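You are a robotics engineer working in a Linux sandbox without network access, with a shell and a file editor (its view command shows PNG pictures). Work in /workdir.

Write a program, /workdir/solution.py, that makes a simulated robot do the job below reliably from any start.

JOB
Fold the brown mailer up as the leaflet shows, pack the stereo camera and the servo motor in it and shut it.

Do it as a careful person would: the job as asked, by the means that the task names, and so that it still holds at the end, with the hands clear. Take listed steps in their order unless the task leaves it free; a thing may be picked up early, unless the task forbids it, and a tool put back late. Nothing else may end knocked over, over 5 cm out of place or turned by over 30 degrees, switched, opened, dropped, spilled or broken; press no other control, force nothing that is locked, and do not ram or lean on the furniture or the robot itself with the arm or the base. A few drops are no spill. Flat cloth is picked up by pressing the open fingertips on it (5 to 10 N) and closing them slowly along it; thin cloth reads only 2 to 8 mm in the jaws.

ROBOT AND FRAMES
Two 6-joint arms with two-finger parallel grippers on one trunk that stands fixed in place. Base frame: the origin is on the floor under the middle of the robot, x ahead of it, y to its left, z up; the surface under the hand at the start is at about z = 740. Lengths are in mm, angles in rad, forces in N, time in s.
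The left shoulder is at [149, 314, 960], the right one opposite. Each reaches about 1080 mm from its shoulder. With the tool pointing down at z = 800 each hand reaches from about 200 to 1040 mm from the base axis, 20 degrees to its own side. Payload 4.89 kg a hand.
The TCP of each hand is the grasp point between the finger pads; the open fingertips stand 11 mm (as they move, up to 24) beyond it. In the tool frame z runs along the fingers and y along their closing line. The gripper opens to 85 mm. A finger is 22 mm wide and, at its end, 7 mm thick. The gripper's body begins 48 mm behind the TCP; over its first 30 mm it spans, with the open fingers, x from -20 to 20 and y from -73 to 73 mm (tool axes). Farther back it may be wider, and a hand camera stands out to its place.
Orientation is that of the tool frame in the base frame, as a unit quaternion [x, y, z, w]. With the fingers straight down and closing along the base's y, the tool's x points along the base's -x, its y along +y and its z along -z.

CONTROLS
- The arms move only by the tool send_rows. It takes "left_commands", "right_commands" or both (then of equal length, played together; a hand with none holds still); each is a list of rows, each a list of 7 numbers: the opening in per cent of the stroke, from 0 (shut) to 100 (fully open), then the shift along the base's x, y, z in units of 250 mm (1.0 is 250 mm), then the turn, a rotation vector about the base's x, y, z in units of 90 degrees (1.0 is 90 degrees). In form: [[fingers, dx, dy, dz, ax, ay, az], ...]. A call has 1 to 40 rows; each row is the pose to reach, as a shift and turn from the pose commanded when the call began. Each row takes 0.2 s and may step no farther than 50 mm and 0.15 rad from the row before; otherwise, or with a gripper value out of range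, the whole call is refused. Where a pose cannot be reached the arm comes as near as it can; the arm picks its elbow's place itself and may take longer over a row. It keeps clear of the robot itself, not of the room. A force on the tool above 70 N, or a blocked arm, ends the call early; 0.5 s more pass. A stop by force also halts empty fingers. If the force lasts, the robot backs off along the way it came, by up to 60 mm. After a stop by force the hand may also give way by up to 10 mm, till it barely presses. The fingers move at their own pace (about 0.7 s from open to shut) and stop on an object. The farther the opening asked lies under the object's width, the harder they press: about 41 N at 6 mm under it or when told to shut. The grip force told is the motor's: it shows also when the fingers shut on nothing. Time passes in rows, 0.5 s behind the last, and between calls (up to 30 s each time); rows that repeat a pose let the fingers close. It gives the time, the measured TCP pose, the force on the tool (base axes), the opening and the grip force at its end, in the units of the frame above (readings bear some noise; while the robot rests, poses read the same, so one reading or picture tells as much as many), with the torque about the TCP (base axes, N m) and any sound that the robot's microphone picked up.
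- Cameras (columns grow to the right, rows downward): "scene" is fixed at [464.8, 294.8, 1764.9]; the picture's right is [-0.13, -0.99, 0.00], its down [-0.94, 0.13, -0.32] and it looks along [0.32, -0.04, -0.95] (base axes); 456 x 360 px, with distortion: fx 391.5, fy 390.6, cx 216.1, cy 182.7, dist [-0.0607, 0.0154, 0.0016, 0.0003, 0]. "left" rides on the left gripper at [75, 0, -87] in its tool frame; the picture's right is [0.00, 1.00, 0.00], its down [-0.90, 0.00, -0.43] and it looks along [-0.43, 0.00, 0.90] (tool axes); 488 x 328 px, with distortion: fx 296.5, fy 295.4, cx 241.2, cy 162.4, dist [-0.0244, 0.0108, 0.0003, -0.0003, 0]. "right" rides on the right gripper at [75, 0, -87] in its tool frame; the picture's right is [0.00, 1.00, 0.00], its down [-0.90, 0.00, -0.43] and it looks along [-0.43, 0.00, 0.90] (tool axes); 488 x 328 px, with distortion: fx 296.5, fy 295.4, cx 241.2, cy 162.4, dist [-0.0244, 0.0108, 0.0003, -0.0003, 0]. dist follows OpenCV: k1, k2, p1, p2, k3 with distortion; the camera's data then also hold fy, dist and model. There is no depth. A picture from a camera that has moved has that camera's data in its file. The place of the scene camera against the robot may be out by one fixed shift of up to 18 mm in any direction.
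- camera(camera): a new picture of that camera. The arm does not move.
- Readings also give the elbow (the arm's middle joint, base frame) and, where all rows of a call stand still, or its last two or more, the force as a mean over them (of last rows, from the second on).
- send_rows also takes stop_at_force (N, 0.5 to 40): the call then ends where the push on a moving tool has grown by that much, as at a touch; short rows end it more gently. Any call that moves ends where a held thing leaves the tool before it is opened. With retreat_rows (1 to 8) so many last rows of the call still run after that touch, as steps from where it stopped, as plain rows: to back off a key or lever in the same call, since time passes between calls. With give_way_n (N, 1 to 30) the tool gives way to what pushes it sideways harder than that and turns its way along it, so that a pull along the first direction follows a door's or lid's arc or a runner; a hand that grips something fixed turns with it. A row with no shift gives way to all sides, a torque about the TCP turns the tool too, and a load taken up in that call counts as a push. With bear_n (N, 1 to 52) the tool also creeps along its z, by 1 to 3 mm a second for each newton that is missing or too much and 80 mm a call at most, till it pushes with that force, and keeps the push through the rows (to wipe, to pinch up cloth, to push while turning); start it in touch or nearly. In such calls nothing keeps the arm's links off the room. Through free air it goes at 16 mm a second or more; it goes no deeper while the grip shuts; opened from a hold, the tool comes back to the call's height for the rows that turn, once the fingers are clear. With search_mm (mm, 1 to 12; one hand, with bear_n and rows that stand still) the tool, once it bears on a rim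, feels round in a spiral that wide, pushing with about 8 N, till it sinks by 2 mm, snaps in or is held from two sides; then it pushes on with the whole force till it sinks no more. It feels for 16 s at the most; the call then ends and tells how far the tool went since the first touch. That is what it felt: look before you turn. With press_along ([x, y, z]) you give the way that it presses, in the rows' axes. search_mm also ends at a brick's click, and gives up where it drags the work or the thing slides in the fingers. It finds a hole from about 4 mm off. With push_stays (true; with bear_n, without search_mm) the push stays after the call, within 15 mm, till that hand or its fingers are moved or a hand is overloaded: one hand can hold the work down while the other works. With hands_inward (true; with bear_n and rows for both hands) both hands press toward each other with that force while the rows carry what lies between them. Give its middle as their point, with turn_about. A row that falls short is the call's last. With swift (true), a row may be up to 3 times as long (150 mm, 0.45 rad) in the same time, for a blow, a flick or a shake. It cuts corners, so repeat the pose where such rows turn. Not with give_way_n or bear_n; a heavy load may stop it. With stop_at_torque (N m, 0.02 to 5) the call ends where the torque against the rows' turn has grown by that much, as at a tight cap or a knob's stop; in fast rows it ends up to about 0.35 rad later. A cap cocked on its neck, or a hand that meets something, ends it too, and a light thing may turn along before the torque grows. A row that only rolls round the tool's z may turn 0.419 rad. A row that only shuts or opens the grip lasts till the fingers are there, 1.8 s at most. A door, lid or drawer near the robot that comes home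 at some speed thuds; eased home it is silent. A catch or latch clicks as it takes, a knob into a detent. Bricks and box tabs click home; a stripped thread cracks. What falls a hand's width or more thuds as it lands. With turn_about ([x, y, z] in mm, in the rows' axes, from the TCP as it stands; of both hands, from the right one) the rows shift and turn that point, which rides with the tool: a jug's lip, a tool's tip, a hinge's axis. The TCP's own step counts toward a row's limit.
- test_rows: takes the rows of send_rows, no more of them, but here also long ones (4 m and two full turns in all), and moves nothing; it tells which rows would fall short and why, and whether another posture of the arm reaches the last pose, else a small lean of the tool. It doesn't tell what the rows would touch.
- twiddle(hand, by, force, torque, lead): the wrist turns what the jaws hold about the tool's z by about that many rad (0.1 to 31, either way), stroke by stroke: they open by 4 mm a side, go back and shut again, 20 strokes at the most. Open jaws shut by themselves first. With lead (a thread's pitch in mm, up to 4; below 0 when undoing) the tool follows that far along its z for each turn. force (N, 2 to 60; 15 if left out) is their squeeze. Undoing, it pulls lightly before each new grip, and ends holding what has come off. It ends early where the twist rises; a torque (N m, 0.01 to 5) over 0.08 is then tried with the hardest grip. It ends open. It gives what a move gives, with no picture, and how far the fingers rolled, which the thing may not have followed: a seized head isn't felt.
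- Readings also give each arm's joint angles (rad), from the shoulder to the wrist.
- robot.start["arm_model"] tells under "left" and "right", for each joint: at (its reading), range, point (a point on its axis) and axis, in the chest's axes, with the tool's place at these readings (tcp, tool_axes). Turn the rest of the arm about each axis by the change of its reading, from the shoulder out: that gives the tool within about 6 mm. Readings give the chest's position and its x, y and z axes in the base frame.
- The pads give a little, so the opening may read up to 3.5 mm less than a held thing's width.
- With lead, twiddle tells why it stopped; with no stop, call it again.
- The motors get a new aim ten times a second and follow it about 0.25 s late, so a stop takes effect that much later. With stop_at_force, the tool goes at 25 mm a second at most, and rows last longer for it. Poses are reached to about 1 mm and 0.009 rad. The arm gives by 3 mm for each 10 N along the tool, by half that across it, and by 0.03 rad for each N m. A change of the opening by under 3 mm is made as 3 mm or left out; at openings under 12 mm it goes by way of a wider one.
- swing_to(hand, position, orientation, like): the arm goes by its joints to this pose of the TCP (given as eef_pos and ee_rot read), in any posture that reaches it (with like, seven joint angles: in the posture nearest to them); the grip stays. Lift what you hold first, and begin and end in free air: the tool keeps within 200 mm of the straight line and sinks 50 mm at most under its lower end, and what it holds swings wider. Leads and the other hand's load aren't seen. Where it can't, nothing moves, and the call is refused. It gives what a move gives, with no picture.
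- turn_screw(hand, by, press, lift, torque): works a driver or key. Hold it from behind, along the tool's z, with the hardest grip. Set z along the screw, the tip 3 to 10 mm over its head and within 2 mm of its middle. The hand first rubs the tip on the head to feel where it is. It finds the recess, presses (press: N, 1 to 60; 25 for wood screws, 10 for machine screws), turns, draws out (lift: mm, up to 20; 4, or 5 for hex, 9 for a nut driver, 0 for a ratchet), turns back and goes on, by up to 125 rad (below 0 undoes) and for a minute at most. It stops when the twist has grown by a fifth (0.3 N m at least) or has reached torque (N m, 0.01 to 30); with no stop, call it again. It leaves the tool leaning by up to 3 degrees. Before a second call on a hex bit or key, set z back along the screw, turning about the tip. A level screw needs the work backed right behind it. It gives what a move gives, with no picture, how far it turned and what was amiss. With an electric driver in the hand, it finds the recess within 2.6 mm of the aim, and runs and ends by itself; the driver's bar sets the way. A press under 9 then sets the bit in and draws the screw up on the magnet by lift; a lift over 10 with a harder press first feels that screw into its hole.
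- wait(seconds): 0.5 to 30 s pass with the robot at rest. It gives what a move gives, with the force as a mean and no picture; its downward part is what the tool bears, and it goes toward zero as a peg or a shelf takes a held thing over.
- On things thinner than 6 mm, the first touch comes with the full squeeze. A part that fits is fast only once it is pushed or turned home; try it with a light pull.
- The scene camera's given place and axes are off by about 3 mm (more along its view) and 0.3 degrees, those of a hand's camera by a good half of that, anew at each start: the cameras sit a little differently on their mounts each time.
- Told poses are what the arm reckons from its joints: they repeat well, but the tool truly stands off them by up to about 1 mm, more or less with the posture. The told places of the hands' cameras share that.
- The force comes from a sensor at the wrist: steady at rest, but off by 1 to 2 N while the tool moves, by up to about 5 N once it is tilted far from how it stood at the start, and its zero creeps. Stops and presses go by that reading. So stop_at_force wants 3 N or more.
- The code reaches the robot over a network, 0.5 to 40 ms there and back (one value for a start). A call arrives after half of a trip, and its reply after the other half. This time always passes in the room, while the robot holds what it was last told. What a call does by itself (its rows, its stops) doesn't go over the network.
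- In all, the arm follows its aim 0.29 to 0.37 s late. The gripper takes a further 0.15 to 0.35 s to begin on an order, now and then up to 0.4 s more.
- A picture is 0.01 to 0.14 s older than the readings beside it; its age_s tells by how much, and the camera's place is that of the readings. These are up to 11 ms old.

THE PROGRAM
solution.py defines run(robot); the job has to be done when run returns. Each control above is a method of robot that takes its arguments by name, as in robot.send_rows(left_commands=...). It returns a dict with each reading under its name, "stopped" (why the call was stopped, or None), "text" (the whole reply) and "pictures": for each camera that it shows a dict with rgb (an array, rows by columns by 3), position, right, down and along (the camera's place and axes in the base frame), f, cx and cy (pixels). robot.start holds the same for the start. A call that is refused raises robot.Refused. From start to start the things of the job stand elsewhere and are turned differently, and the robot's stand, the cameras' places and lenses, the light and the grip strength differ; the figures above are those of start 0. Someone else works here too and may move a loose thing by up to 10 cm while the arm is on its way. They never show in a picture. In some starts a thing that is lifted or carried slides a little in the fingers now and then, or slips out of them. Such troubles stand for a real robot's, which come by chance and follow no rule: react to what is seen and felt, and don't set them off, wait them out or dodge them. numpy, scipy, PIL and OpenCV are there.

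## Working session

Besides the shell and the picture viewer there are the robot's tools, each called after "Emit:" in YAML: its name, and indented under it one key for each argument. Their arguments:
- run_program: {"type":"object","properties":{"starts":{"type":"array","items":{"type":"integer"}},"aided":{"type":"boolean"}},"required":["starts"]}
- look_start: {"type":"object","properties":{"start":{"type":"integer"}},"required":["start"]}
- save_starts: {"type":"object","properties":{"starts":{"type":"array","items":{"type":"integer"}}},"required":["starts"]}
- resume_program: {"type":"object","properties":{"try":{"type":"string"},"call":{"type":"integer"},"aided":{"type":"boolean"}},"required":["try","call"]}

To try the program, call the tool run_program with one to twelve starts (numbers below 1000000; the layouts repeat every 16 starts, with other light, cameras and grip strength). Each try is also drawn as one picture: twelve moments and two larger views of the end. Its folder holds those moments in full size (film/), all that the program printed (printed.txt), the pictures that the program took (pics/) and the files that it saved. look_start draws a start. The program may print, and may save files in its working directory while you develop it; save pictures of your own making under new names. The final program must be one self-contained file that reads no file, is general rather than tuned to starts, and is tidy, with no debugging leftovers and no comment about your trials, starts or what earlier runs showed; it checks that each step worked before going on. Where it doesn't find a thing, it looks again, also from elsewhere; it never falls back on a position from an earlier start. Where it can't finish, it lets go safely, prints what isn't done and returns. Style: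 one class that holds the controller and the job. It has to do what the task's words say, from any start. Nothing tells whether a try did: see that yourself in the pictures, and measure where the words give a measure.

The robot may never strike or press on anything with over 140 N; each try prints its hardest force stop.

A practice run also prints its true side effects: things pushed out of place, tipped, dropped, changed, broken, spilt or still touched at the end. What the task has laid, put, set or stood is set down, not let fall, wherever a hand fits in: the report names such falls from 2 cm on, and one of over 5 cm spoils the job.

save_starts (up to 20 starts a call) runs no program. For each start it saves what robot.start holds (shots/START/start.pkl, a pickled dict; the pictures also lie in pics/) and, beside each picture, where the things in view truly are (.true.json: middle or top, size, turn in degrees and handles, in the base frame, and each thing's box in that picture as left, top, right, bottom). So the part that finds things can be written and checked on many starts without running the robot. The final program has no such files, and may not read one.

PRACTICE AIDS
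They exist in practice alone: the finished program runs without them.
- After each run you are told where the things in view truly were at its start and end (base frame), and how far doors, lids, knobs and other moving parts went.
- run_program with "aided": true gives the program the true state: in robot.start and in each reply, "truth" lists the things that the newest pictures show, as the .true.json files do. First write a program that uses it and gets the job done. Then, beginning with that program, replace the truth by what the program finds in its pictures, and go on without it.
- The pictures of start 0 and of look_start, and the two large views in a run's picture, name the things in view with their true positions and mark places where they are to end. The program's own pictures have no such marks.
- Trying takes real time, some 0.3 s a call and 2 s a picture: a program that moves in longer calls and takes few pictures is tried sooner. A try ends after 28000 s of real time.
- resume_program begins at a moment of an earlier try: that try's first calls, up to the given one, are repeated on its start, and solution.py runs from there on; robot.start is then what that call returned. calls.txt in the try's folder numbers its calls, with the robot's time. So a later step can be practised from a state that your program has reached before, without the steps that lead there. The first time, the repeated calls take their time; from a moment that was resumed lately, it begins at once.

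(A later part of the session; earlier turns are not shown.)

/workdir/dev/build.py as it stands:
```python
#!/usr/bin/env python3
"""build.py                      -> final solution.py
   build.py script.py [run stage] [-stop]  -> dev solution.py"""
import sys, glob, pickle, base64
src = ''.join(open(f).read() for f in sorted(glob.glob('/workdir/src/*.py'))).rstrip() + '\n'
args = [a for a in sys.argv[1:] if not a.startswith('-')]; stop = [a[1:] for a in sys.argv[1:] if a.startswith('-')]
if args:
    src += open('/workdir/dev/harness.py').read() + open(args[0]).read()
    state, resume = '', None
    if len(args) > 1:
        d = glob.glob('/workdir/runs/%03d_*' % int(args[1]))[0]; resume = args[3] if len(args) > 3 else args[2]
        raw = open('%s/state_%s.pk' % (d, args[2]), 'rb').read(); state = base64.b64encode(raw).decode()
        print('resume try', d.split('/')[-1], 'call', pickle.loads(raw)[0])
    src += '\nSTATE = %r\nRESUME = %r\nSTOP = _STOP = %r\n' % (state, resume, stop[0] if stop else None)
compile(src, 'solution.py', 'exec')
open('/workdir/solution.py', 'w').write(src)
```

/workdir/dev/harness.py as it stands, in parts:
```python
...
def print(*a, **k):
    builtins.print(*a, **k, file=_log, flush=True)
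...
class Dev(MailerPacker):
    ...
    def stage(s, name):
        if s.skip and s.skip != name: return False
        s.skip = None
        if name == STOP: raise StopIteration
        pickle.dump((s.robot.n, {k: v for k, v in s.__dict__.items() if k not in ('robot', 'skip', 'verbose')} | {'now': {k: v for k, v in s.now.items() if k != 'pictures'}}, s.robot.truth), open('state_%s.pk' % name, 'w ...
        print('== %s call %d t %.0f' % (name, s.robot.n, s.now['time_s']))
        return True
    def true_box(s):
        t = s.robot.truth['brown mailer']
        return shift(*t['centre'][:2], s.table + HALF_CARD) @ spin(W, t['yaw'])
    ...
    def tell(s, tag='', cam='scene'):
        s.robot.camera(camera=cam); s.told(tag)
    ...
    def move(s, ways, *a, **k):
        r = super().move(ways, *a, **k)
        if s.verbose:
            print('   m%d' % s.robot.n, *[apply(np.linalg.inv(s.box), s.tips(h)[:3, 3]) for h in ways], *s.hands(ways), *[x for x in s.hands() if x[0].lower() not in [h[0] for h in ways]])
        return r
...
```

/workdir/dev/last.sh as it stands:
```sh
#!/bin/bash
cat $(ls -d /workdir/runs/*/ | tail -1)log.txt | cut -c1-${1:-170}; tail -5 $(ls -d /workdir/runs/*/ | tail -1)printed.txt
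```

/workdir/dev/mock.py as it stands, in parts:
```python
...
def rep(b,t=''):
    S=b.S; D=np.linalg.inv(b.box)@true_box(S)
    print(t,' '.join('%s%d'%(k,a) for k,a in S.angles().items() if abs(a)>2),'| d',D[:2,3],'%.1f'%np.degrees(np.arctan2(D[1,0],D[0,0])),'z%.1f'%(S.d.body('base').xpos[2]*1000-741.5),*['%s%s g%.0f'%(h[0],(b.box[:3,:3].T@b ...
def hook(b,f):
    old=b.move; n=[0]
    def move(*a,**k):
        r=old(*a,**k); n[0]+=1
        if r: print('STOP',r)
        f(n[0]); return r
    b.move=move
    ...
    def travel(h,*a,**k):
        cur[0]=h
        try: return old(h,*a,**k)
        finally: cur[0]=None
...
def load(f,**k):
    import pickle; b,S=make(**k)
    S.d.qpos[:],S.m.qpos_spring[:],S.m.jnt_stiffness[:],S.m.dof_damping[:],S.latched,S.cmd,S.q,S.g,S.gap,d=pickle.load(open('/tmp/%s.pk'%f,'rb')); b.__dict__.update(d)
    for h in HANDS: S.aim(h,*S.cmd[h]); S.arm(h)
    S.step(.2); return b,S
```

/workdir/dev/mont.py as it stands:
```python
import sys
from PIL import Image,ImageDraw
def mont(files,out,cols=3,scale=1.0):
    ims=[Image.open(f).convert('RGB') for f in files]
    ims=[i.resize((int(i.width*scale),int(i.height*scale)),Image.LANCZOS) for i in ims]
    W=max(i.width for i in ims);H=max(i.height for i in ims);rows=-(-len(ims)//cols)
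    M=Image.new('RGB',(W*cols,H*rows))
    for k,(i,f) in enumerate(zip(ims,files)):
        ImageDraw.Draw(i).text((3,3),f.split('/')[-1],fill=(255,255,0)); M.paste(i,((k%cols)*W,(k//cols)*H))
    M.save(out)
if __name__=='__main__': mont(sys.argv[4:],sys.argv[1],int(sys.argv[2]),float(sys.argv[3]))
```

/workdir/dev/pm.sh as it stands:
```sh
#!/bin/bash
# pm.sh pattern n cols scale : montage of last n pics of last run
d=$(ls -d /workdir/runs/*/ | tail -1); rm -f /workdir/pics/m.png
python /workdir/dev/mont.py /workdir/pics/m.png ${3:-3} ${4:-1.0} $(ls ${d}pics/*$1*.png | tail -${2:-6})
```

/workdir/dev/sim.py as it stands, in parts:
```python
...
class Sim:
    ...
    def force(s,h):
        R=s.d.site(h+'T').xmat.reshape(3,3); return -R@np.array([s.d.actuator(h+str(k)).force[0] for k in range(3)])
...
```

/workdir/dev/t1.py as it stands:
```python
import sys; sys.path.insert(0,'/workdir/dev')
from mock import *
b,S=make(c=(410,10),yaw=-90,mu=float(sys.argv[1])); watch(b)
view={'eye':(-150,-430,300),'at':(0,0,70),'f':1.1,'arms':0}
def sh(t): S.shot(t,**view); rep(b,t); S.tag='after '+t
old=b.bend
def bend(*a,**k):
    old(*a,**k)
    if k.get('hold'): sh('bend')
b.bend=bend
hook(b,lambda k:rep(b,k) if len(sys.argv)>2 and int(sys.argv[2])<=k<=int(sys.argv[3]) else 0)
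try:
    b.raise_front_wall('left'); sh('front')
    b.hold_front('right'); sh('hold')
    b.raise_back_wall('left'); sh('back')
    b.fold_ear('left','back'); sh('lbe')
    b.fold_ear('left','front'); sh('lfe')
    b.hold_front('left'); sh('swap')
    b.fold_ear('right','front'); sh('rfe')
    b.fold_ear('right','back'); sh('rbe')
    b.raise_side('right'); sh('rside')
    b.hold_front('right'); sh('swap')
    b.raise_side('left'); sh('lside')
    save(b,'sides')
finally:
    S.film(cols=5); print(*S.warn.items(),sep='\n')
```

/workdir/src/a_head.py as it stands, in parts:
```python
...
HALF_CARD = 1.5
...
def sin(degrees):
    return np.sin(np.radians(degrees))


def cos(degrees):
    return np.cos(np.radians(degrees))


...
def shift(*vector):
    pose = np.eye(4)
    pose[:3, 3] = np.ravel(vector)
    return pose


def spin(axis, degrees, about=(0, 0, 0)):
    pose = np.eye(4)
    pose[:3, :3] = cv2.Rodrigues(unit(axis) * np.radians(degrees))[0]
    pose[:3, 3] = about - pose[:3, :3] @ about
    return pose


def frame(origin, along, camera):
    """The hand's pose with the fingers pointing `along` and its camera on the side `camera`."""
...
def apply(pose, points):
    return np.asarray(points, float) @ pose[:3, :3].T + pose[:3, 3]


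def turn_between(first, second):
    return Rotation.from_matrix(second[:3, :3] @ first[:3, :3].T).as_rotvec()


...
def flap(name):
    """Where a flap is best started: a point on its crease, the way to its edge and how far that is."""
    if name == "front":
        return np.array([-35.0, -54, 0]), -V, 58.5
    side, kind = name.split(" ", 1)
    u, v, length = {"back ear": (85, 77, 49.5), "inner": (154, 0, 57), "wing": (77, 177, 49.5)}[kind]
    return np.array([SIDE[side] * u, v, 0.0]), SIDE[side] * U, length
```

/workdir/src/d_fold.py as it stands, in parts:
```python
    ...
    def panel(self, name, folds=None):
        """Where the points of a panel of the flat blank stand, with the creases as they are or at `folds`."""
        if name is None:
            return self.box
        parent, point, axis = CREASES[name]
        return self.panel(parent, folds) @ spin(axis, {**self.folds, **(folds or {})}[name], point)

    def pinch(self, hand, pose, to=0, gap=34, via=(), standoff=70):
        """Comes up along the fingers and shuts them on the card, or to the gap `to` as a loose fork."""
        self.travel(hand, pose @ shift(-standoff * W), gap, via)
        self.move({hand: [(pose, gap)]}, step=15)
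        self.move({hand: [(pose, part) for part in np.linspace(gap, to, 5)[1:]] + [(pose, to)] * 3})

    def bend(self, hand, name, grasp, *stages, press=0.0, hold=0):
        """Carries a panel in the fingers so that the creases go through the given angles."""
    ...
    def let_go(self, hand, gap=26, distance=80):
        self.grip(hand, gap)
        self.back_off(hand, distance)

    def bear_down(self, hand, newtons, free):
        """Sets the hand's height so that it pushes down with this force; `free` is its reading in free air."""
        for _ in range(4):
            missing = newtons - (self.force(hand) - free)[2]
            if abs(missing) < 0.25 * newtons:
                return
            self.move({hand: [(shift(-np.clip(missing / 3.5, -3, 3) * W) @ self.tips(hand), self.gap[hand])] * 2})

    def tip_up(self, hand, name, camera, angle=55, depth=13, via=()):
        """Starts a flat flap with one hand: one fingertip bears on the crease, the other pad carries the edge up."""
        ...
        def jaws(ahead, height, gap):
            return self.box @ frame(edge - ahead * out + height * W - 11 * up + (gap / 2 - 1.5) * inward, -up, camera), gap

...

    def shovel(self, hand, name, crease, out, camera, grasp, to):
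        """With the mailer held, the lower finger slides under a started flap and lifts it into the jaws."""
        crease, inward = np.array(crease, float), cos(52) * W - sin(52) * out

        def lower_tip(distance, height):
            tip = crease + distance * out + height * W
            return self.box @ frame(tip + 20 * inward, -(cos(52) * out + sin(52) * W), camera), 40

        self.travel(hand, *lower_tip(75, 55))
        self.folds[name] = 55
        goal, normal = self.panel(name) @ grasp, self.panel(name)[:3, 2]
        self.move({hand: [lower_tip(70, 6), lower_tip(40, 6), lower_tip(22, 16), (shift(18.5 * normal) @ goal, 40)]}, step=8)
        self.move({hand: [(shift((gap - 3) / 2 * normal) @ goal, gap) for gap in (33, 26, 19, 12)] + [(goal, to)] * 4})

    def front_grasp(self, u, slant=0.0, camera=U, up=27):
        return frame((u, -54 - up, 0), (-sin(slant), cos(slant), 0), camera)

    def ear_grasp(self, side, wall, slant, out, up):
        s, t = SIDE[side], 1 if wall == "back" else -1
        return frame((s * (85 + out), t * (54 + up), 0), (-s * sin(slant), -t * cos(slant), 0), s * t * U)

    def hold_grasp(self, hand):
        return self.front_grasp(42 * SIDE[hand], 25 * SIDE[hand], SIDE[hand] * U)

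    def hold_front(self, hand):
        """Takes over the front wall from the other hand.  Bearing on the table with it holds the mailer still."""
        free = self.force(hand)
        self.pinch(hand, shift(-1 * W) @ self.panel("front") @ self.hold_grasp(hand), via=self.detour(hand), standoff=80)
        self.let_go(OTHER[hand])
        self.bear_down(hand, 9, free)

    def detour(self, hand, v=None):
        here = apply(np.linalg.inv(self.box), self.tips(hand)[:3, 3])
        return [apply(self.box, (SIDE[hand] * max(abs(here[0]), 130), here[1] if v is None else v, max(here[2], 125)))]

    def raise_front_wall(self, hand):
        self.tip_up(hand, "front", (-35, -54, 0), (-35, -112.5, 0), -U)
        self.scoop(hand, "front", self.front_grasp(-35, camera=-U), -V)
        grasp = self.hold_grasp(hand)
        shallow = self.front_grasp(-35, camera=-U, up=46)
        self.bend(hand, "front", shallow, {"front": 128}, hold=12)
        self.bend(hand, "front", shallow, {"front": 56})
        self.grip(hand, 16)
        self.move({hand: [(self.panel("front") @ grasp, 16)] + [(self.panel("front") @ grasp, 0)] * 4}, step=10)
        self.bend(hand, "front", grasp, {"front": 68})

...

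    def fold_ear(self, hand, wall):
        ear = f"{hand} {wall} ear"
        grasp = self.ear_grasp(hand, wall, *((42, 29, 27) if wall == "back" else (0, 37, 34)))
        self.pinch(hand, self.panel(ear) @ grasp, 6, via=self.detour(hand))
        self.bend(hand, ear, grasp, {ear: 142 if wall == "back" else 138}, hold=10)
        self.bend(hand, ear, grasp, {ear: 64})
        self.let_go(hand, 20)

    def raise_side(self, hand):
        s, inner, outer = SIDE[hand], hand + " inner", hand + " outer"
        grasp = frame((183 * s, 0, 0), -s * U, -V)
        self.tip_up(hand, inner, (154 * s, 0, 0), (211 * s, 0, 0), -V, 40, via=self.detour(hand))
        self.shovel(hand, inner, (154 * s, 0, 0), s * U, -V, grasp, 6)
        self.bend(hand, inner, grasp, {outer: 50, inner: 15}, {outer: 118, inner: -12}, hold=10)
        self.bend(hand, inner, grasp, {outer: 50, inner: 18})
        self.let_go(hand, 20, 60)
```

Emit:
resume_program:
  try: "014_start11"
  call: 9
  aided: true

```text
start 11: the program ran to its end; ended at 76 s after 27 calls; force stops 0; side effects: none; picture: runs/021_start11/film.png
truly, at the start (base frame, mm): brown mailer middle [726.0, 93.0, 741.0], turned -52.0 degrees; stereo camera middle [968.0, -101.0, 750.0], turned -35.0 degrees; brown mailer inside top [730.0, 95.0, 743.0], turned -52.0 degrees; servo motor middle [513.0, 191.0, 749.0], turned 97.0 degrees; brown mailer left inner wall middle [613.0, 236.0, 741.0], turned to 0.0 degrees (shut 90.0, open 0.0); brown mailer left wall top middle [633.0, 211.0, 741.0], turned to 0.0 degrees (shut 90.0, open 0.0); mailer leaflet middle [787.0, -260.0, 873.0], turned 180.0 degrees; stapler arm middle [309.0, -340.0, 781.0], turned to -0.0 degrees (shut 0.0, open 9.0);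 brown mailer left outer wall middle [653.0, 185.0, 741.0], turned to -0.0 degrees (shut 90.0, open 0.0); brown mailer left front ear middle [595.0, 127.0, 741.0], turned to -0.0 degrees (shut 90.0, open 0.0); brown mailer left back ear middle [723.0, 229.0, 741.0], turned to 0.0 degrees (shut 90.0, open 0.0); stapler middle [310.0, -340.0, 756.0], turned 160.0 degrees; brown mailer right front ear middle [730.0, -44.0, 741.0], turned to -0.0 degrees (shut 90.0, open 0.0); brown mailer left lid wing middle [795.0, 273.0, 741.0], turned to 0.0 degrees (shut 90.0, open 0.0); brown mailer front wall middle [661.0, 41.0, 741.0], turned to 0.0 degrees (shut 90.0, open 0.0); wiring chart middle [790.0, -466.0, 880.0], turned 0.0 degrees
truly, at the end (base frame, mm): brown mailer middle [459.0, 86.0, 742.0], turned -90.0 degrees; stereo camera middle [968.0, -101.0, 750.0], turned -35.0 degrees; brown mailer inside top [463.0, 86.0, 743.0], turned -90.0 degrees; servo motor middle [245.0, 10.0, 749.0], turned 180.0 degrees; brown mailer front wall middle [376.0, 86.0, 746.0], turned to 9.3 degrees (shut 90.0, open 0.0); brown mailer left front ear middle [377.0, 194.0, 746.0], turned to 0.1 degrees (shut 90.0, open 0.0); brown mailer left outer wall middle [458.0, 204.0, 742.0], turned to 0.2 degrees (shut 90.0, open 0.0); brown mailer left wall top middle [458.0, 237.0, 742.0], turned to 0.9 degrees (shut 90.0, open 0.0); brown mailer right front ear middle [377.0, -23.0, 746.0], turned to 0.2 degrees (shut 90.0, open 0.0); brown mailer left inner wall middle [458.0, 264.0, 757.0], turned to 30.6 degrees (shut 90.0, open 0.0); brown mailer back wall middle [542.0, 86.0, 742.0], turned to -0.0 degrees (shut 90.0, open 0.0); brown mailer right outer wall middle [459.0, -32.0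, 742.0], turned to 0.0 degrees (shut 90.0, open 0.0); brown mailer left back ear middle [541.0, 194.0, 742.0], turned to 0.3 degrees (shut 90.0, open 0.0); brown mailer right wall top middle [459.0, -65.0, 742.0], turned to -0.0 degrees (shut 90.0, open 0.0); brown mailer right back ear middle [541.0, -23.0, 742.0], turned to 0.2 degrees (shut 90.0, open 0.0); brown mailer right inner wall middle [459.0, -97.0, 742.0], turned to -0.0 degrees (shut 90.0, open 0.0)
truly, parts that move: brown mailer left inner wall turns from 90 (shut) to 0 (open) degrees: 0 at the start, 0 to 58.4 on the way, 30.6 at the end; brown mailer left wall top turns from 90 (shut) to 0 (open) degrees: 0 at the start, -1.4 to 8.9 on the way, 0.9 at the end; stapler arm turns from 0 (shut) to 9 (open) degrees: -0 at the start, -0 to -0 on the way, -0 at the end; brown mailer left outer wall turns from 90 (shut) to 0 (open) degrees: -0 at the start, -0.1 to 0.6 on the way, 0.2 at the end; brown mailer left front ear turns from 90 (shut) to 0 (open) degrees: -0 at the start, -0 to 0.1 on the way, 0.1 at the end; brown mailer left back ear turns from 90 (shut) to 0 (open) degrees: 0 at the start, 0 to 0.3 on the way, 0.3 at the end; brown mailer right front ear turns from 90 (shut) to 0 (open) degrees: -0 at the start, -0 to 0.2 on the way, 0.2 at the end; brown mailer left lid wing turns from 90 (shut) to 0 (open) degrees: 0 at the start, 0 to 0 on the way, 0 at the end
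```

```bash
cd /workdir; dev/last.sh 220; dev/pm.sh "" 6 3 0.8
```

```text
== tip call 9 t 18
   m10 [-188.5    0.    70.2] L[-0. -1. -0.] g59.1/0
   m11 [-188.5    0.     4.2] L[-0. -0.  0.] g59.1/0
   m12 [-188.5    0.   -12.8] L[-1. -4. 26.] g63.6/10
   m13 [-185.     0.   -12.6] L[-9. -3. 28.] g48.4/14
   m14 [-172.8    0.    13.9] L[-4.  4. 30.] g49.6/19
   m15 [-187.     0.    79.9] L[-0.  1.  0.] g61.6/0
  T tipped li19 | d [ 1.6 -1.2] 0 z742 tilt0 
== scoop call 16 t 37
   m17 [-217.8    0.    78.5] L[ 1. -4. -1.] g23.5/0
   m18 [-192.8    0.    17.5] L[ 1. -4. -1.] g23.5/0
   m19 [-201.     0.    23.7] L[ 1. -4.  1.] g3.9/23
   m20 [-187.6    0.    31.4] L[ 1. -4. -1.] g3.1/22
  T scooped li34 lt3 | d [ 4.5 -0.2] 0 z741 tilt0  L[ 1. -4. -1.] g3.1/22
== slide call 21 t 46
   m22 [-165.9    0.    44.4] L[-0. -0.  3.] g3.6/22
  T up li58 lt8 | d [7.3 0.1] 0 z742 tilt0  L[-0. -0.  3.] g3.6/22
   m24 [-165.9    0.    44.4] L[-0. -0.  3.] g3.9/21
  T slid li57 lt7 | d [9. 2.] 1 z742 tilt0  L[-0. -0.  3.] g3.9/21
   m26 [-187.6    0.    31.4] L[ 1. -3. -1.] g3.1/22
   m27 [-187.6    0.    31.4] L[ 1. -3. -2.] g19.9/0
   m28 [-246.2    0.    85.9] L[ 1. -3. -2.] g19.9/0
  T left li31 | d [ 4. -1.] 0 z742 tilt0  L[ 1. -3. -2.] g19.9/0
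== front call 29 t 59
   m30 [-35.  -89.2  70.2] L[-0. -0.  0.] g60.5/0
   m31 [-35.  -89.2   4.2] L[ 0. -0.  0.] g60.5/0
   m32 [-35.  -89.2 -15.8] L[-5. -3. 37.] g67.5/16
   m33 [-35.  -85.7 -15.7] L[ -5. -13.  38.] g53.5/21 R[ 1.  1. -1.] g85.1/0
   [34] stopped in row 16 (left hand): the held thing left the tool; the commanded pose is now the measured one
   m34 [-34.7 -74.9  11.2] L[-2. -1.  3.] g46.8/0
   m35 [-35.  -87.7  80.2] L[-1. -0. -1.] g62.7/0
  T tipped f9 li30 | d [  0. -10.] 0 z742 tilt0  L[-1. -0. -1.] g62.7/0
== end call 36 t 76
```

View /workdir/pics/m.png

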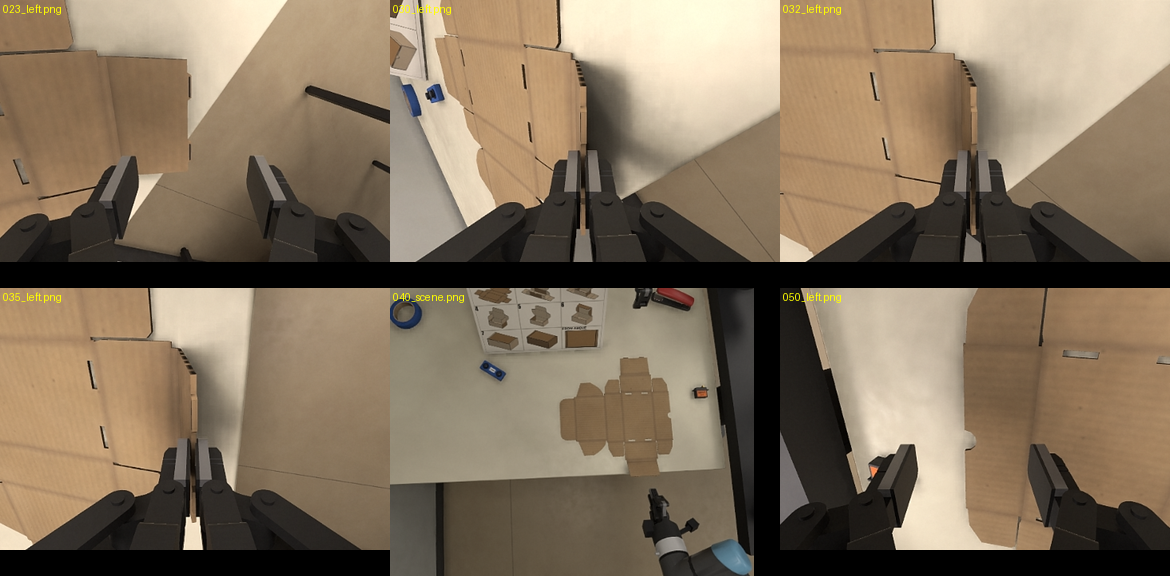

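```bash
cd /workdir; for n in 007 008; do echo == $n; sed -n '/^def run/,$p' runs/${n}_start4/solution.py | head -45; cut -c1-150 runs/${n}_start4/log.txt | head -40; done
```

```text
== 007
def run(robot):
    b=Bot(robot); m=mailer(b)
    zr=unit([-.45,-.3,-.84]); yr=[-.55,-.35,0]
    zl=[0,0,-1]; yl=[0,-1,0]
    r0=m.tip([35,30,80],zr,yr); l0=m.tip([35,-90,80],zl,yl,85)
    b.go(right=[(None,None,0),r0],left=[(None,None,85),l0])
    b.go(right=[m.tip([35,30,12],zr,yr)])
    b.go(right=[m.tip([35,30,-5],zr,yr)],step=2,stop_at_force=4)
    b.go(right=[(b.cmd['right'][0]-Z*8,None)]*3); show(b,m,'right','press')
    for tilt,dz,f in((5,-.5,6),(12,-.5,6)):
        print('TILT',tilt,dz)
        zl=[0,sd(tilt),-cd(tilt)]
        T=lambda v,z:m.tip([35,v,z],zl,yl,85,(0,42.5,0))
        def sh(tag):
            p,R=b.pose('left'); q=m.inv(p+R@[0,42.5,11]); print(tag,q,m.R.T@b.F('left'),b.last['left_finger_gap']); return q
        z0=7*sd(tilt)+dz
        b.go(left=[T(-117,8),T(-117,z0-2)],step=4); sh('down')
        b.go(left=[T(-117,z0)]*2,step=4); sh('down')
        for v in(-113,-112,-111,-110,-109,-108):
            b.go(left=[T(v,z0)]*2,step=1); q=sh(v)
            if (m.R.T@b.F('left'))[1]<-f: break
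        r=-54-v
        for a in(2,4,6,10,20,30):
            b.go(left=[T(-54-r*cd(a),z0+r*sd(a)-min(a/4,5))]*2,step=2); sh(a)
        angles(b,'left')
        b.go(left=[T(-130,25)]*3,step=10); angles(b,'left')
STOP stopped in row 7 (right hand): the force on the tool changed by as much as 
press right tip [34.9 29.5  4. ] F [ 1.8  3.6 13.2] gap 0.0 t 8.3
TILT 5 -0.5
down [  35.7 -117.6   -0.3] [ 0.7 -0.4  3.4] 85.5
down [  35.8 -117.3    0.2] [-0.1 -0.6 -0.3] 85.2
-113 [  35.8 -112.7    0.2] [ 0.2 -1.4  0.2] 85.2
-112 [  35.7 -112.6    0.2] [ 0.5 -3.9 -0.6] 85.2
-111 [  35.7 -112.5    0.3] [ 0.5 -4.1 -0.5] 85.2
-110 [  35.7 -112.5    0.7] [-1.  -7.  -0.6] 85.2
2 [  35.8 -112.3    1.9] [-0.9 -7.  -1. ] 85.2
4 [  35.7 -112.     3. ] [-0.5 -7.  -0.8] 85.2
6 [  35.9 -112.     4. ] [-0.6 -7.  -1.1] 85.2
10 [  35.8 -111.6    6.8] [-0.6 -7.1 -1.1] 85.2
20 [  35.4 -110.2   13.8] [ 0.2 -8.3 -2. ] 85.5
30 [  35.7 -106.4   23.3] [ 1.  -9.7 -1.2] 85.5
    [714.0, 138.0, 742.0] 159.0 0 {'fw': 22.1, 'bw': 0.5, 'rfe': 0.0, 'rbe': 0.0, 'row': 0.1, 'rwt': -0.0, 'l': -0.0, 'rlw': 0.0, 'riw': -0.0, 'lfe': 
    [714.0, 138.0, 741.0] 159.0 0 {'fw': 4.6, 'bw': 0.1, 'rfe': 0.0, 'rbe': 0.0, 'row': 0.1, 'rwt': -0.0, 'l': -0.0, 'rlw': 0.0, 'riw': -0.0, 'lfe': -
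TILT 12 -0.5
down [  36.  -117.1    0.6] [ 0.9 -0.6  2.7] 85.5
down [  36.2 -116.9    0.7] [ 0.5  0.1 -0.1] 85.2
-113 [  35.7 -112.9    0.9] [-0.2 -0.3 -0.3] 85.2
-112 [  35.9 -111.7    1. ] [-0.1 -1.2 -0.2] 85.2
-111 [  35.9 -111.7    0.9] [ 0.3 -0.6 -0.1] 85.2
-110 [  35.9 -111.     1.4] [-1.3 -3.   0.1] 85.2
-109 [  35.9 -110.8    1.3] [ 0.6 -4.2  0.4] 85.2
-108 [  35.8 -110.7    1.8] [-0.5 -7.6  0.6] 85.2
2 [  35.9 -110.2    2.8] [-0.8 -7.6  0. ] 85.2
4 [  36.1 -110.3    4.3] [-0.9 -7.2 -0.4] 85.5
6 [  36.  -110.1    5.5] [-1.1 -7.5 -0.7] 85.5
10 [  36.1 -109.9    7.7] [-0.9 -5.9 -1.6] 85.2
20 [  35.7 -107.8   15.1] [ 0.7 -9.4 -1.6] 85.5
30 [  35.7 -104.    23.6] [  0.3 -10.4  -0.1] 85.5
    [714.0, 138.0, 742.0] 159.0 0 {'fw': 27.5, 'bw': 0.1, 'rfe': 0.0, 'rbe': 0.0, 'row': 0.1, 'rwt': -0.0, 'l': -0.0, 'rlw': 0.0, 'riw': -0.0, 'lfe': 
    [715.0, 138.0, 741.0] 159.0 0 {'fw': 8.5, 'bw': 0.0, 'rbe': 0.0, 'rfe': -0.0, 'row': 0.1, 'rwt': -0.0, 'l': 0.1, 'rlw': 0.0, 'riw': -0.0, 'lfe': -
== 008
def run(robot):
    b=Bot(robot); m=M([714.7,138.3],159); zl=[0,sd(12),-cd(12)]; yl=[0,-1,0]
    def A():
        b.cam('left'); print('   t',b.last['time_s'],[t['now'] for t in b.last['truth'] if t['name'].endswith('front wall')],m.R.T@b.F('left'))
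    T=lambda v,z:m.tip([-20,v,z],zl,yl,85,(0,42.5,0))
    b.go(left=[T(-125,30),T(-120,3)],step=10)
    b.go(left=[T(-54-56*cd(a),3+56*sd(a)-min(a/3,10)) for a in range(0,61,5)],step=5); A()
    b.go(left=[T(-115,50)],step=10); A()
    zl=[0,sd(15),-cd(15)]
    T=lambda v,z:m.tip([-30,v,z],zl,yl,0,(0,-6,0))
    b.go(left=[T(-115,70)]*4,step=10)
    for top,hold in((90,0),(105,0),(105,10),(120,0),(140,0),(160,0)):
        arc=lambda a:T(-54-45*cd(a)-1.5*sd(a),1.5+45*sd(a)-1.5*cd(a))
        b.go(left=[T(-115,50),T(-105,25),arc(60)]+[arc(a) for a in range(65,top+1,5)],step=10); print('top',top); A()
        if hold: b.note(robot.wait(seconds=hold)); A()
        b.go(left=[arc(a) for a in range(top,59,-10)]+[T(-115,50)],step=10); A()
        if top in(90,140): b.note(robot.wait(seconds=20)); A()
    # bend it back
    T=lambda v,z:m.tip([-30,v,z],[0,0,-1],yl,0,(0,6,0))
    b.go(right=[(b.cmd['right'][0],None)])
    b.note(robot.wait(seconds=30)); A()
```

```bash
cd /workdir; python - <<'E'
s=open('src/d_fold.py').read()
a=s.index('    def shovel('); e=s.index('    def front_grasp(')
s=s[:a]+'''    def shovel(self, hand, name, camera, grasp, to, via=()):
        """With the mailer held, the lower finger slides under a started flap and lifts it into the jaws."""
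        crease, out, length = flap(name)
        inward, low = cos(52) * W - sin(52) * out, max(4.5, length * sin(self.folds[name]) - 13)

        def lower_tip(distance, height):
            tip = crease + distance * out + height * W
            return self.box @ frame(tip + 20 * inward, -(cos(52) * out + sin(52) * W), camera), 40

        self.travel(hand, *lower_tip(length + 18, 55), via)
        self.folds[name] = 55
        goal, normal = self.panel(name) @ grasp, self.panel(name)[:3, 2]
        self.move({hand: [lower_tip(length + 13, low), lower_tip(length - 14, low), lower_tip(22, 17),
                          (shift(18.5 * normal) @ goal, 40)]}, step=8)
        self.move({hand: [(shift((gap - 3) / 2 * normal) @ goal, gap) for gap in (33, 26, 19, 12)] + [(goal, to)] * 4})

'''+s[e:]
a=s.index('    def raise_front_wall('); e=s.index('    def fold_ear(')
s=s[:a]+'''    def raise_front_wall(self):
        """One hand presses the base down, the other lifts the front wall by its edge, takes it and creases it."""
        crease, out, length = flap("front")
        pin = self.box @ frame((crease[0], 28, HALF_CARD), (-0.45, -0.3, -0.84), U)
        self.travel("right", shift(70 * W) @ pin, 0, self.detour("right"))
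        self.move({"right": [(shift(4 * W) @ pin, 0)]}, step=15)
        free = self.force("right")
        self.move({"right": [(shift(-4 * W) @ pin, 0)] * 2}, step=3)
        self.bear_down("right", 16, free)

        def pad(fold, reach, height=0.0):
            tip = crease + reach * (cos(fold) * out + sin(fold) * W) + (height - min(fold / 3.5, 8)) * W
            return self.box @ frame(tip + 30 * (sin(12) * W - cos(12) * out), -(sin(12) * out + cos(12) * W), -U), 60

        self.travel("left", *pad(0, length + 7, 70), self.detour("left"))
        self.move({"left": [pad(0, length + 7, 5)]}, step=15)
        self.move({"left": [pad(0, length + 7, -1), pad(0, length - 5, -1), pad(0, length - 5, -1)]}, step=2.5)
        self.move({"left": [pad(fold, length - 5 + fold / 15, -1) for fold in (2, 4, 7, *range(10, 56, 5), 55, 55, 55, 55)]
                   + [pad(30, length + 4), pad(30, length + 18, 10)]})
        self.folds["front"] = 17
        grasp = self.hold_grasp("left")
        self.shovel("left", "front", -U, grasp, 0)
        self.move({"right": [(shift(apply(self.box, (170, 0, 110))) @ shift(-pin[:3, 3]) @ pin, 0)]})
        self.bend("left", "front", grasp, {"front": 128}, hold=12)
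        self.bend("left", "front", grasp, {"front": 68})

    def raise_back_wall(self, hand):
        ear = hand + " back ear"
        grasp = self.ear_grasp(hand, "back", 48, 20, 22)
        self.tip_up(hand, ear, -V, via=self.detour(hand))
        self.shovel(hand, ear, -V, grasp, 0)
        self.bend(hand, ear, grasp, {"back": 30, ear: 42}, {"back": 72, ear: 2}, {"back": 128, ear: -2}, press=1, hold=12)
        self.bend(hand, ear, grasp, {"back": 52, ear: 18})
        self.let_go(hand)
        self.folds["back"] = 49

'''+s[e:]
s=s.replace('''        self.tip_up(hand, inner, (154 * s, 0, 0), (211 * s, 0, 0), -V, 40, via=self.detour(hand))
        self.shovel(hand, inner, (154 * s, 0, 0), s * U, -V, grasp, 6)
''','''        if self.folds[inner] < 10:
            self.tip_up(hand, inner, -V, 42, via=self.detour(hand))
        self.shovel(hand, inner, -V, grasp, 6, via=self.detour(hand))
''')
open('src/d_fold.py','w').write(s)
s=open('src/a_head.py').read()
s=s.replace("[-35.0, -54, 0]","[-42.0, -54, 0]")
open('src/a_head.py','w').write(s)
s=open('dev/t1.py').read()
s=s.replace("c=(410,10)","c=(470,90)").replace("raise_front_wall('left')","raise_front_wall()")
open('dev/t1.py','w').write(s)
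E
grep -n "leaflet" -B3 -A6 dev/sim.py | cut -c1-220 | head -50; time python dev/t1.py 0.9
```

```text
63-    for k,v in(('fe','front ear'),('be','back ear'),('lw','lid wing'),('ow','outer wall'),('wt','wall top'),('iw','inner wall')): NAMES[c+k]=w+' '+v
64-class Sim:
65-    class Refused(Exception): pass
66:    def __init__(s,c=(440,55),yaw=-90,sets={},mu=.7,mut=.6,keep=.48,leaflet=True):
67-        MESH.clear(); eq=act=''
68-        for h in('left','right'):
69-            for k in range(6): act+='<position name="%s%d" site="%s" refsite="%sT" gear="%s" kp="%g" kv="%g"/>'%(h,k,h,h,fmt(np.eye(6)[k]),[6600,6600,3300,33,33,33][k],[200,200,150,1.3,1.3,1.3][k])
70-            act+='<position name="%sg" joint="%sa1" kp="60" kv="2" forcerange="-4.5 4.5"/>'%(h,h)
71-            for j,sg in(('a2',-1),('a3',1),('b1',1),('b2',-1),('b3',1)): eq+='<joint joint1="%s%s" joint2="%sa1" polycoef="0 %d 0 0 0" solref=".002 1" solimp=".99 .999 .001"/>'%(h,j,h,sg)
72-        bodies=mailer_xml()+hand_xml('left')+hand_xml('right')
73:        if leaflet: bodies+=hull([(x,y,z) for x in(530,980) for y,z in[(-150,740),(-345,1005),(-345,740)]],'name="leaflet" contype="0" conaffinity="0" rgba="1 1 1 1"')
74-        xml='''<mujoco><compiler angle="radian"/><option noslip_iterations="3" timestep=".001" integrator="implicitfast" cone="elliptic" impratio="10"/>
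75-<default><geom solref=".003 1" solimp=".95 .99 .001"/><default class="card"><geom density="170" friction=".45" rgba=".8 .6 .38 1" contype="1" conaffinity="15"/></default>
76-<default class="left"><geom contype="2" conaffinity="1" density="500" friction="%g" rgba=".3 .35 .3 1"/></default><default class="right"><geom contype="4" conaffinity="1" density="500" friction="%g" rgba=".3 .3 .4 1"/
77-<asset>%s</asset><worldbody><geom name="table" type="plane" size="2 2 .1" pos="0 0 .74" contype="8" conaffinity="7" friction="%g" rgba=".85 .85 .8 1"/>%s</worldbody><equality>%s</equality><actuator>%s</actuator></mujo
78-        s.m=m=mujoco.MjModel.from_xml_string(xml); s.d=d=mujoco.MjData(m); s.keep=keep
79-        d.joint('base').qpos[:]=np.r_[c[0]/1000,c[1]/1000,.7415,np.cos(np.radians(yaw/2)),0,0,np.sin(np.radians(yaw/2))]
--
108-        for k,v,lim in(('arm-table',D(s.caps['left']+s.caps['right'],[0]),30),('arm-card',D(s.caps['left']+s.caps['right'],s.cards),10)):
109-            if v<lim: s.note(k,v)
110-        try:
111:            v=D(L+R,[s.m.geom('leaflet').id])
112:            if v<25: s.note('leaflet',v)
113-        except KeyError: pass
114-    def step(s,T):
115-        m,d=s.m,s.d
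116-        for k in range(int(round(T/.02))):
117-            for h in s.cmd:
118-                s.gap[h]+=np.clip(s.g[h]-s.gap[h],-2.4,2.4); g=s.gap[h] if s.gap[h]>.1 else -3
bend rfe-7 lfe-8 fw128 row-3 | d [1.6 1.6] 1.2 z1.8 l[ 1. -0.  2.] g2
front fw68 | d [ 3.2 -0.7] -0.7 z1.9 l[ 0. -0.  2.] g2
hold fw67 | d [ 1.3 -1. ] -0.1 z-0.1 r[-2.  0.  8.] g3
bend fw67 rbe-7 l-4 bw128 | d [-0.9 -0.3] -0.2 z-0.1 l[0. 0. 5.] g2 r[-0.  2.  9.] g3
back fw67 lbe22 l-3 bw50 | d [-1.2 -0.5] -0.1 z-0.1 r[-0.  2.  9.] g3
bend fw67 lbe140 l-5 bw48 | d [-0.8 -0.4] -0.2 z-0.1 l[-1. -0.  1.] g6 r[-0.  2.  9.] g3
lbe fw67 lbe61 l-3 bw50 | d [-0.8 -0.4] -0.2 z-0.1 r[-0.  2.  9.] g3
bend lfe135 fw67 lbe61 l-3 bw50 | d [-1.3 -1. ] 0.3 z-0.1 l[-1.  1. -0.] g6 r[0. 2. 7.] g3
lfe lfe59 fw67 lbe61 l-3 bw50 | d [-1.4 -0.9] 0.2 z-0.1 r[-1.  2.  7.] g3
swap lfe59 fw67 lbe61 l-3 bw50 | d [-1.1 -0.2] -0.0 z-0.1 l[1. 0. 7.] g3
bend rfe134 lfe59 fw67 lbe61 l-3 bw50 | d [-1.  -0.5] -0.2 z-0.1 l[-0. -1.  6.] g3 r[0. 1. 1.] g6
rfe rfe58 lfe59 fw67 lbe61 l-3 bw50 | d [-1.2 -0.1] -0.1 z-0.1 l[0. 1. 7.] g3
bend rfe58 lfe59 fw67 rbe138 lbe61 l-3 bw48 | d [-1.5  0.2] 0.2 z-0.1 l[1. 1. 7.] g3 r[ 1. -0.  1.] g6
rbe rfe58 lfe59 fw67 rbe60 lbe61 l-3 bw50 | d [-1.6  0.2] 0.2 z-0.1 l[0. 1. 7.] g3
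bend rfe126 lfe59 fw68 rbe113 lbe61 l-3 bw46 riw-4 rwt19 row105 | d [-0.8 -0.2] 0.5 z0.4 l[-3. -4.  9.] g3 r[8. 4. 3.] g9
rside rfe64 lfe59 fw67 rbe60 lbe61 l-3 bw50 riw15 rwt3 row40 | d [ 0.1 -0.5] 0.1 z-0.1 l[ 0. -3.  9.] g3
swap rfe64 lfe59 fw67 rbe60 lbe61 l-3 bw50 riw15 rwt3 row41 | d [0.5 0.1] 0.0 z-0.1 r[-1.  0.  9.] g3
bend rfe64 lfe127 fw68 rbe60 lbe113 l-3 bw46 riw15 rwt3 row41 liw-4 lwt17 low106 | d [ 1.2 -0.5] -0.2 z0.7 l[-9.  3.  1.] g9 r[ 4. -3. 11.] g2
lside rfe63 lfe64 fw67 rbe60 lbe61 l-3 bw50 riw15 rwt3 row40 liw15 lwt3 low41 | d [-0.2 -0.2] 0.3 z-0.1 r[-0.  1. 13.] g2
(('', 'right force'), -38.28)
(('', 'hands g8 g8'), 15.99)
(('', 'hands g5 g8'), 0.0)
(('', 'left joint 3'), 0.12)
(('after front', 'left joint 3'), 0.09)
(('after hold', 'left joint 3'), 0.1)
(('after hold', 'left force'), -64.91)
(('after lfe', 'left joint 3'), 0.09)
(('after rfe', 'leaflet'), -75.69)
(('after rbe', 'right force'), -55.85)
(('after rbe', 'leaflet'), 0.0)
(('after rside', 'left joint 3'), 0.08)
(('after swap', 'left joint 3'), 0.1)
(('after swap', 'left force'), -57.43)
real	1m19.553s
user	1m18.965s
sys	0m0.141s
```

```bash
cd /workdir; python - <<'E'
s=open('src/d_fold.py').read()
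a=s.index('    def fold_ear('); e=s.index('    def raise_side(')
s=s[:a]+'''    def fold_front_ear(self, hand):
        ear, grasp = hand + " front ear", self.ear_grasp(hand, "front", 0, 37, 34)
        self.pinch(hand, self.panel(ear) @ grasp, 6, via=self.detour(hand), standoff=60)
        self.bend(hand, ear, grasp, {ear: 138}, hold=10)
        self.bend(hand, ear, grasp, {ear: 64})
        self.let_go(hand, 20)

    def fold_back_ear(self, hand):
        """The hand comes in more upright than the wall leans, which keeps the arm near the robot."""
        ear, grasp = hand + " back ear", self.ear_grasp(hand, "back", 42, 29, 27)
        upright, pose = self.panel(ear, {"back": 72}) @ grasp, self.panel(ear) @ grasp
        pose[:3, :3] = upright[:3, :3]
        self.pinch(hand, pose, 20, 36, self.detour(hand), standoff=55)
        self.move({hand: [(upright, 13)] + [(upright, 6)] * 3})
        lean, self.folds["back"] = self.folds["back"], 72
        self.bend(hand, ear, grasp, {ear: 60}, {ear: 142, "back": lean}, hold=10)
        self.bend(hand, ear, grasp, {ear: 64})
        self.let_go(hand, 20)

'''+s[e:]
s=s.replace("standoff=80)","standoff=60)")
open('src/d_fold.py','w').write(s)
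s=open('dev/t1.py').read()
s=s.replace("c=(470,90)","c=(420,15)")
import re
s=re.sub(r"b.fold_ear\('(\w+)','(\w+)'\)",r"b.fold_\2_ear('\1')",s)
s=s.replace("hook(b,lambda k:rep(b,k) if len(sys.argv)>2 and int(sys.argv[2])<=k<=int(sys.argv[3]) else 0)","def hk(k):\n    S.tag='m%d'%k\n    if len(sys.argv)>2 and int(sys.argv[2])<=k<=int(sys.argv[3]): rep(b,k)\nhook(b,hk)").replace("S.tag='after '+t","print('   ',S.tag)").replace("print(*S.warn.items(),sep='\\n')","print(*[(k,v) for k,v in S.warn.items() if 'force' not in k[1] and not('joint' in k[1] and v>.08)],sep='\\n')")
open('dev/t1.py','w').write(s)
E
sed -n 88,107p dev/sim.py | cut -c1-250; python dev/t1.py 0.9 | paste -sd' ' | sed 's/    m/\nm/g' | cut -c1-170
```

```text
        s.step(.1); s.start=s.reply(None); s.start['arm_model']=AM
    def aim(s,h,p,R):
        i=s.m.body(h+'T').mocapid[0]; s.d.mocap_pos[i]=p/1000; s.d.mocap_quat[i]=Rot.from_matrix(R).as_quat(scalar_first=True)
    def note(s,k,v):
        k=(s.tag,k); s.warn[k]=min(s.warn.get(k,1e9),round(float(v),2))
    def arm(s,h):
        q,e=ik(h,*s.cmd[h],s.q[h]); s.q[h]=q; rg=np.array(AM[h]['range'])[J]; mg=np.minimum(q-rg[:,0],rg[:,1]-q)
        if e>1e-3: s.note(h+' unreachable',-e)
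        if mg.min()<.15: s.note(h+' joint %d'%(mg.argmin()+1),mg.min())
        if abs(np.sin(q[4]))<.35: s.note(h+' singular',abs(np.sin(q[4])))
        for k,(a,b,r) in enumerate(capsules(h,q)):
            i=s.m.body('%sC%d'%(h,k)).mocapid[0]; s.d.mocap_pos[i]=(a+b)/2000; g=s.m.geom('%sC%d'%(h,k)); g.size[:2]=r/1000,np.linalg.norm(b-a)/2000; s.m.geom_rbound[g.id]=g.size[:2].sum()
            s.d.mocap_quat[i]=Rot.align_vectors([b-a],[[0,0,1]])[0].as_quat(scalar_first=True)
    def clear(s):
        D=lambda A,B:1000*min(mujoco.mj_geomDistance(s.m,s.d,a,b,.05,None) if np.linalg.norm(s.d.geom_xpos[a]-s.d.geom_xpos[b])<s.m.geom_rbound[a]+s.m.geom_rbound[b]+.03 or not s.m.geom_rbound[b] else .05 for a in A for b in B)
        L,R=[s.geoms[h]+s.caps[h] for h in('left','right')]
        v=D(L,R)
        if v<25:
            nm=lambda g:(s.m.geom(g).name or 'g%d'%(g-min(s.geoms['left' if g in L else 'right'])))
            a,b=min(((a,b) for a in L for b in R),key=lambda p:D([p[0]],[p[1]])); s.note('hands %s %s'%(nm(a),nm(b)),v)
bend rfe-7 lfe-8 fw128 row-3 | d [1.6 1.6] 1.2 z1.9 l[ 0. -0.  2.] g2 
m13 front fw68 | d [ 3.1 -0.7] -0.7 z1.9 l[ 0. -0.  1.] g2 
m14 hold fw67 | d [ 1.2 -1. ] -0.1 z-0.1 r[-2.  0.  8.] g3 
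m21 bend fw67 rbe-8 l-4 bw128 | d [-0.9 -0.3] -0.2 z-0.1 l[-0.  1.  5.] g2 r[-0.  2.  9.] g3 
m31 back fw67 lbe22 l-3 bw50 | d [-1.1 -0.5] -0.1 z-0.1 r[-0.  2.  9.] g3 
m34 bend fw67 lbe137 l-4 bw42 | d [-0.5 -0.3] -0.4 z-0.1 l[-2. -1.  0.] g6 r[-0.  1.  9.] g3 
m39 lbe fw67 lbe60 l-3 bw50 | d [-0.7 -0.6] -0.2 z-0.1 r[-0.  1.  9.] g3 
m42 bend lfe135 fw67 lbe60 l-3 bw50 | d [-1.3 -1.3] 0.3 z-0.1 l[-1.  1. -0.] g6 r[0. 1. 7.] g3 
m46 lfe lfe59 fw67 lbe60 l-3 bw50 | d [-1.2 -1. ] 0.1 z-0.1 r[-1.  2.  6.] g3 
m49 swap lfe59 fw67 lbe60 l-3 bw50 | d [-1.  -0.2] -0.1 z-0.1 l[1. 0. 7.] g3 
m55 bend rfe134 lfe59 fw67 lbe60 l-3 bw50 | d [-0.9 -0.5] -0.2 z-0.1 l[-0. -1.  7.] g3 r[0. 1. 1.] g6 
m59 rfe rfe58 lfe59 fw67 lbe60 l-3 bw50 | d [-1.1 -0.1] -0.1 z-0.1 l[0. 1. 7.] g3 
m62 bend rfe58 lfe59 fw67 rbe136 lbe60 l-4 bw43 | d [-1.4  0.2] 0.1 z-0.1 l[0. 1. 7.] g3 r[ 1. -0.  1.] g6 
m67 rbe rfe58 lfe59 fw67 rbe59 lbe60 l-3 bw50 | d [-1.5  0.3] 0.2 z-0.1 l[0. 1. 7.] g3 
m70 bend rfe126 lfe59 fw68 rbe113 lbe60 l-3 bw46 riw-4 rwt19 row105 | d [-0.7 -0.1] 0.5 z0.5 l[-2. -4.  9.] g3 r[8. 4. 3.] g9 
m80 rside rfe64 lfe59 fw67 rbe59 lbe60 l-3 bw50 riw15 rwt3 row41 | d [ 0.3 -0.4] 0.1 z-0.1 l[ 0. -2.  9.] g3 
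m83 swap rfe64 lfe59 fw67 rbe59 lbe60 l-3 bw50 riw15 rwt3 row41 | d [0.7 0.1] 0.0 z-0.1 r[-1.  0.  9.] g3 
m89 bend rfe65 lfe128 fw68 rbe59 lbe114 l-3 bw46 riw15 rwt3 row41 liw-5 lwt18 low106 | d [ 0.7 -0.6] -0.3 z0.8 l[-9.  3.  1.] g9 r[ 4. -5. 11.] g2 
m99 lside rfe63 lfe64 fw67 rbe59 lbe60 l-3 bw50 riw15 rwt3 row40 liw15 lwt3 low41 | d [-0.9 -0.3] 0.3 z-0.1 r[-0. -0. 12.] g2 
m102 (('m7', 'hands g8 g8'), 15.99) (('m7', 'hands g7 g8'), 0.0) (('m38', 'hands g3 g13'), 22.45) (('m62', 'leaflet'), -14.56) (('m63', 'leaflet'), -27.78) (('m64', 'leaf
```

```bash
cd /workdir; python - <<'E'
s=open('src/d_fold.py').read()
s=s.replace("frame((crease[0], 28, HALF_CARD), (-0.45, -0.3, -0.84), U)","frame((crease[0], 42, HALF_CARD), (-0.35, -0.42, -0.84), U + 0.6 * V)")
s=s.replace("tip + 30 * (sin(12) * W - cos(12) * out), -(sin(12) * out + cos(12) * W), -U), 60","tip + 24 * (sin(12) * W - cos(12) * out), -(sin(12) * out + cos(12) * W), -U), 48")
s=s.replace("pad(30, length + 4), pad(30, length + 18, 10)","pad(35, length + 1, 6), pad(25, length + 16, 12), pad(25, length + 20, 35)")
open('src/d_fold.py','w').write(s)
import json
for i in range(16):
    T={t['name']:t for t in json.load(open(f'shots/{i}/pics/000_scene.true.json'))['things']}
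    l=T.get('mailer leaflet'); print(i,l and (l['centre'][:2],l['yaw']),[(n,T[n]['centre'][:2]) for n in T if not n.startswith(('brown','mailer','servo','stereo','stapler arm'))][:3])
E
cat > dev/s1.py <<'E'
def look(b,tag,cam='scene'):
    b.tell(tag,cam); b.box=b.true_box()
def script(b):
    spot = shift(420, 15, 741.5) @ spin(W, -90)
    b.verbose = True
    if b.stage('slide'):
        b.bend('left','left inner',b.g,{'left inner':75})
        start=b.box; way=[]; rot=turn_between(start,spot)
        for p in np.linspace(0,1,30)[1:]:
            b.box=shift(start[:3,3]+p*(spot-start)[:3,3])@spin(W,np.degrees(rot[2])*p)@shift(-start[:3,3])@start
            way.append((b.panel('left inner')@b.g,0))
        b.move({'left':way})
        b.bend('left','left inner',b.g,{'left inner':43}); b.let_go('left',20); look(b,'left'); b.folds['left inner']=30
    if b.stage('front'):
        b.raise_front_wall(); look(b,'front')
    if b.stage('hold'):
        b.hold_front('right'); look(b,'hold')
    if b.stage('back'):
        b.raise_back_wall('left'); look(b,'back')
    b.verbose=False
    if b.stage('lbe'):
        b.fold_back_ear('left'); b.tell('lbe')
    if b.stage('lfe'):
        b.fold_front_ear('left'); b.tell('lfe')
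    if b.stage('swap'):
        b.hold_front('left'); b.tell('swap')
    if b.stage('rfe'):
        b.fold_front_ear('right'); b.tell('rfe')
    if b.stage('rbe'):
        b.fold_back_ear('right'); b.tell('rbe')
    if b.stage('rside'):
        b.raise_side('right'); b.tell('rside')
    if b.stage('swap2'):
        b.hold_front('right'); b.tell('swap')
    if b.stage('lside'):
        b.raise_side('left'); b.tell('lside')
E
dev/build.py dev/s1.py 21 slide -rfe
```

```text
0 None []
1 None []
2 None []
3 None []
4 ([775.0, -251.0], -179.0) []
5 None []
6 ([757.0, -225.0], -169.0) []
7 None []
8 ([751.0, -245.0], -174.0) []
9 None [('stapler', [778.0, -269.0])]
10 None []
11 ([787.0, -260.0], 180.0) [('stapler', [310.0, -340.0]), ('wiring chart', [790.0, -466.0])]
12 ([760.0, -263.0], -178.0) []
13 None []
14 ([775.0, -271.0], -180.0) []
15 ([800.0, -266.0], 180.0) []
resume try 021_start11 call 21
```

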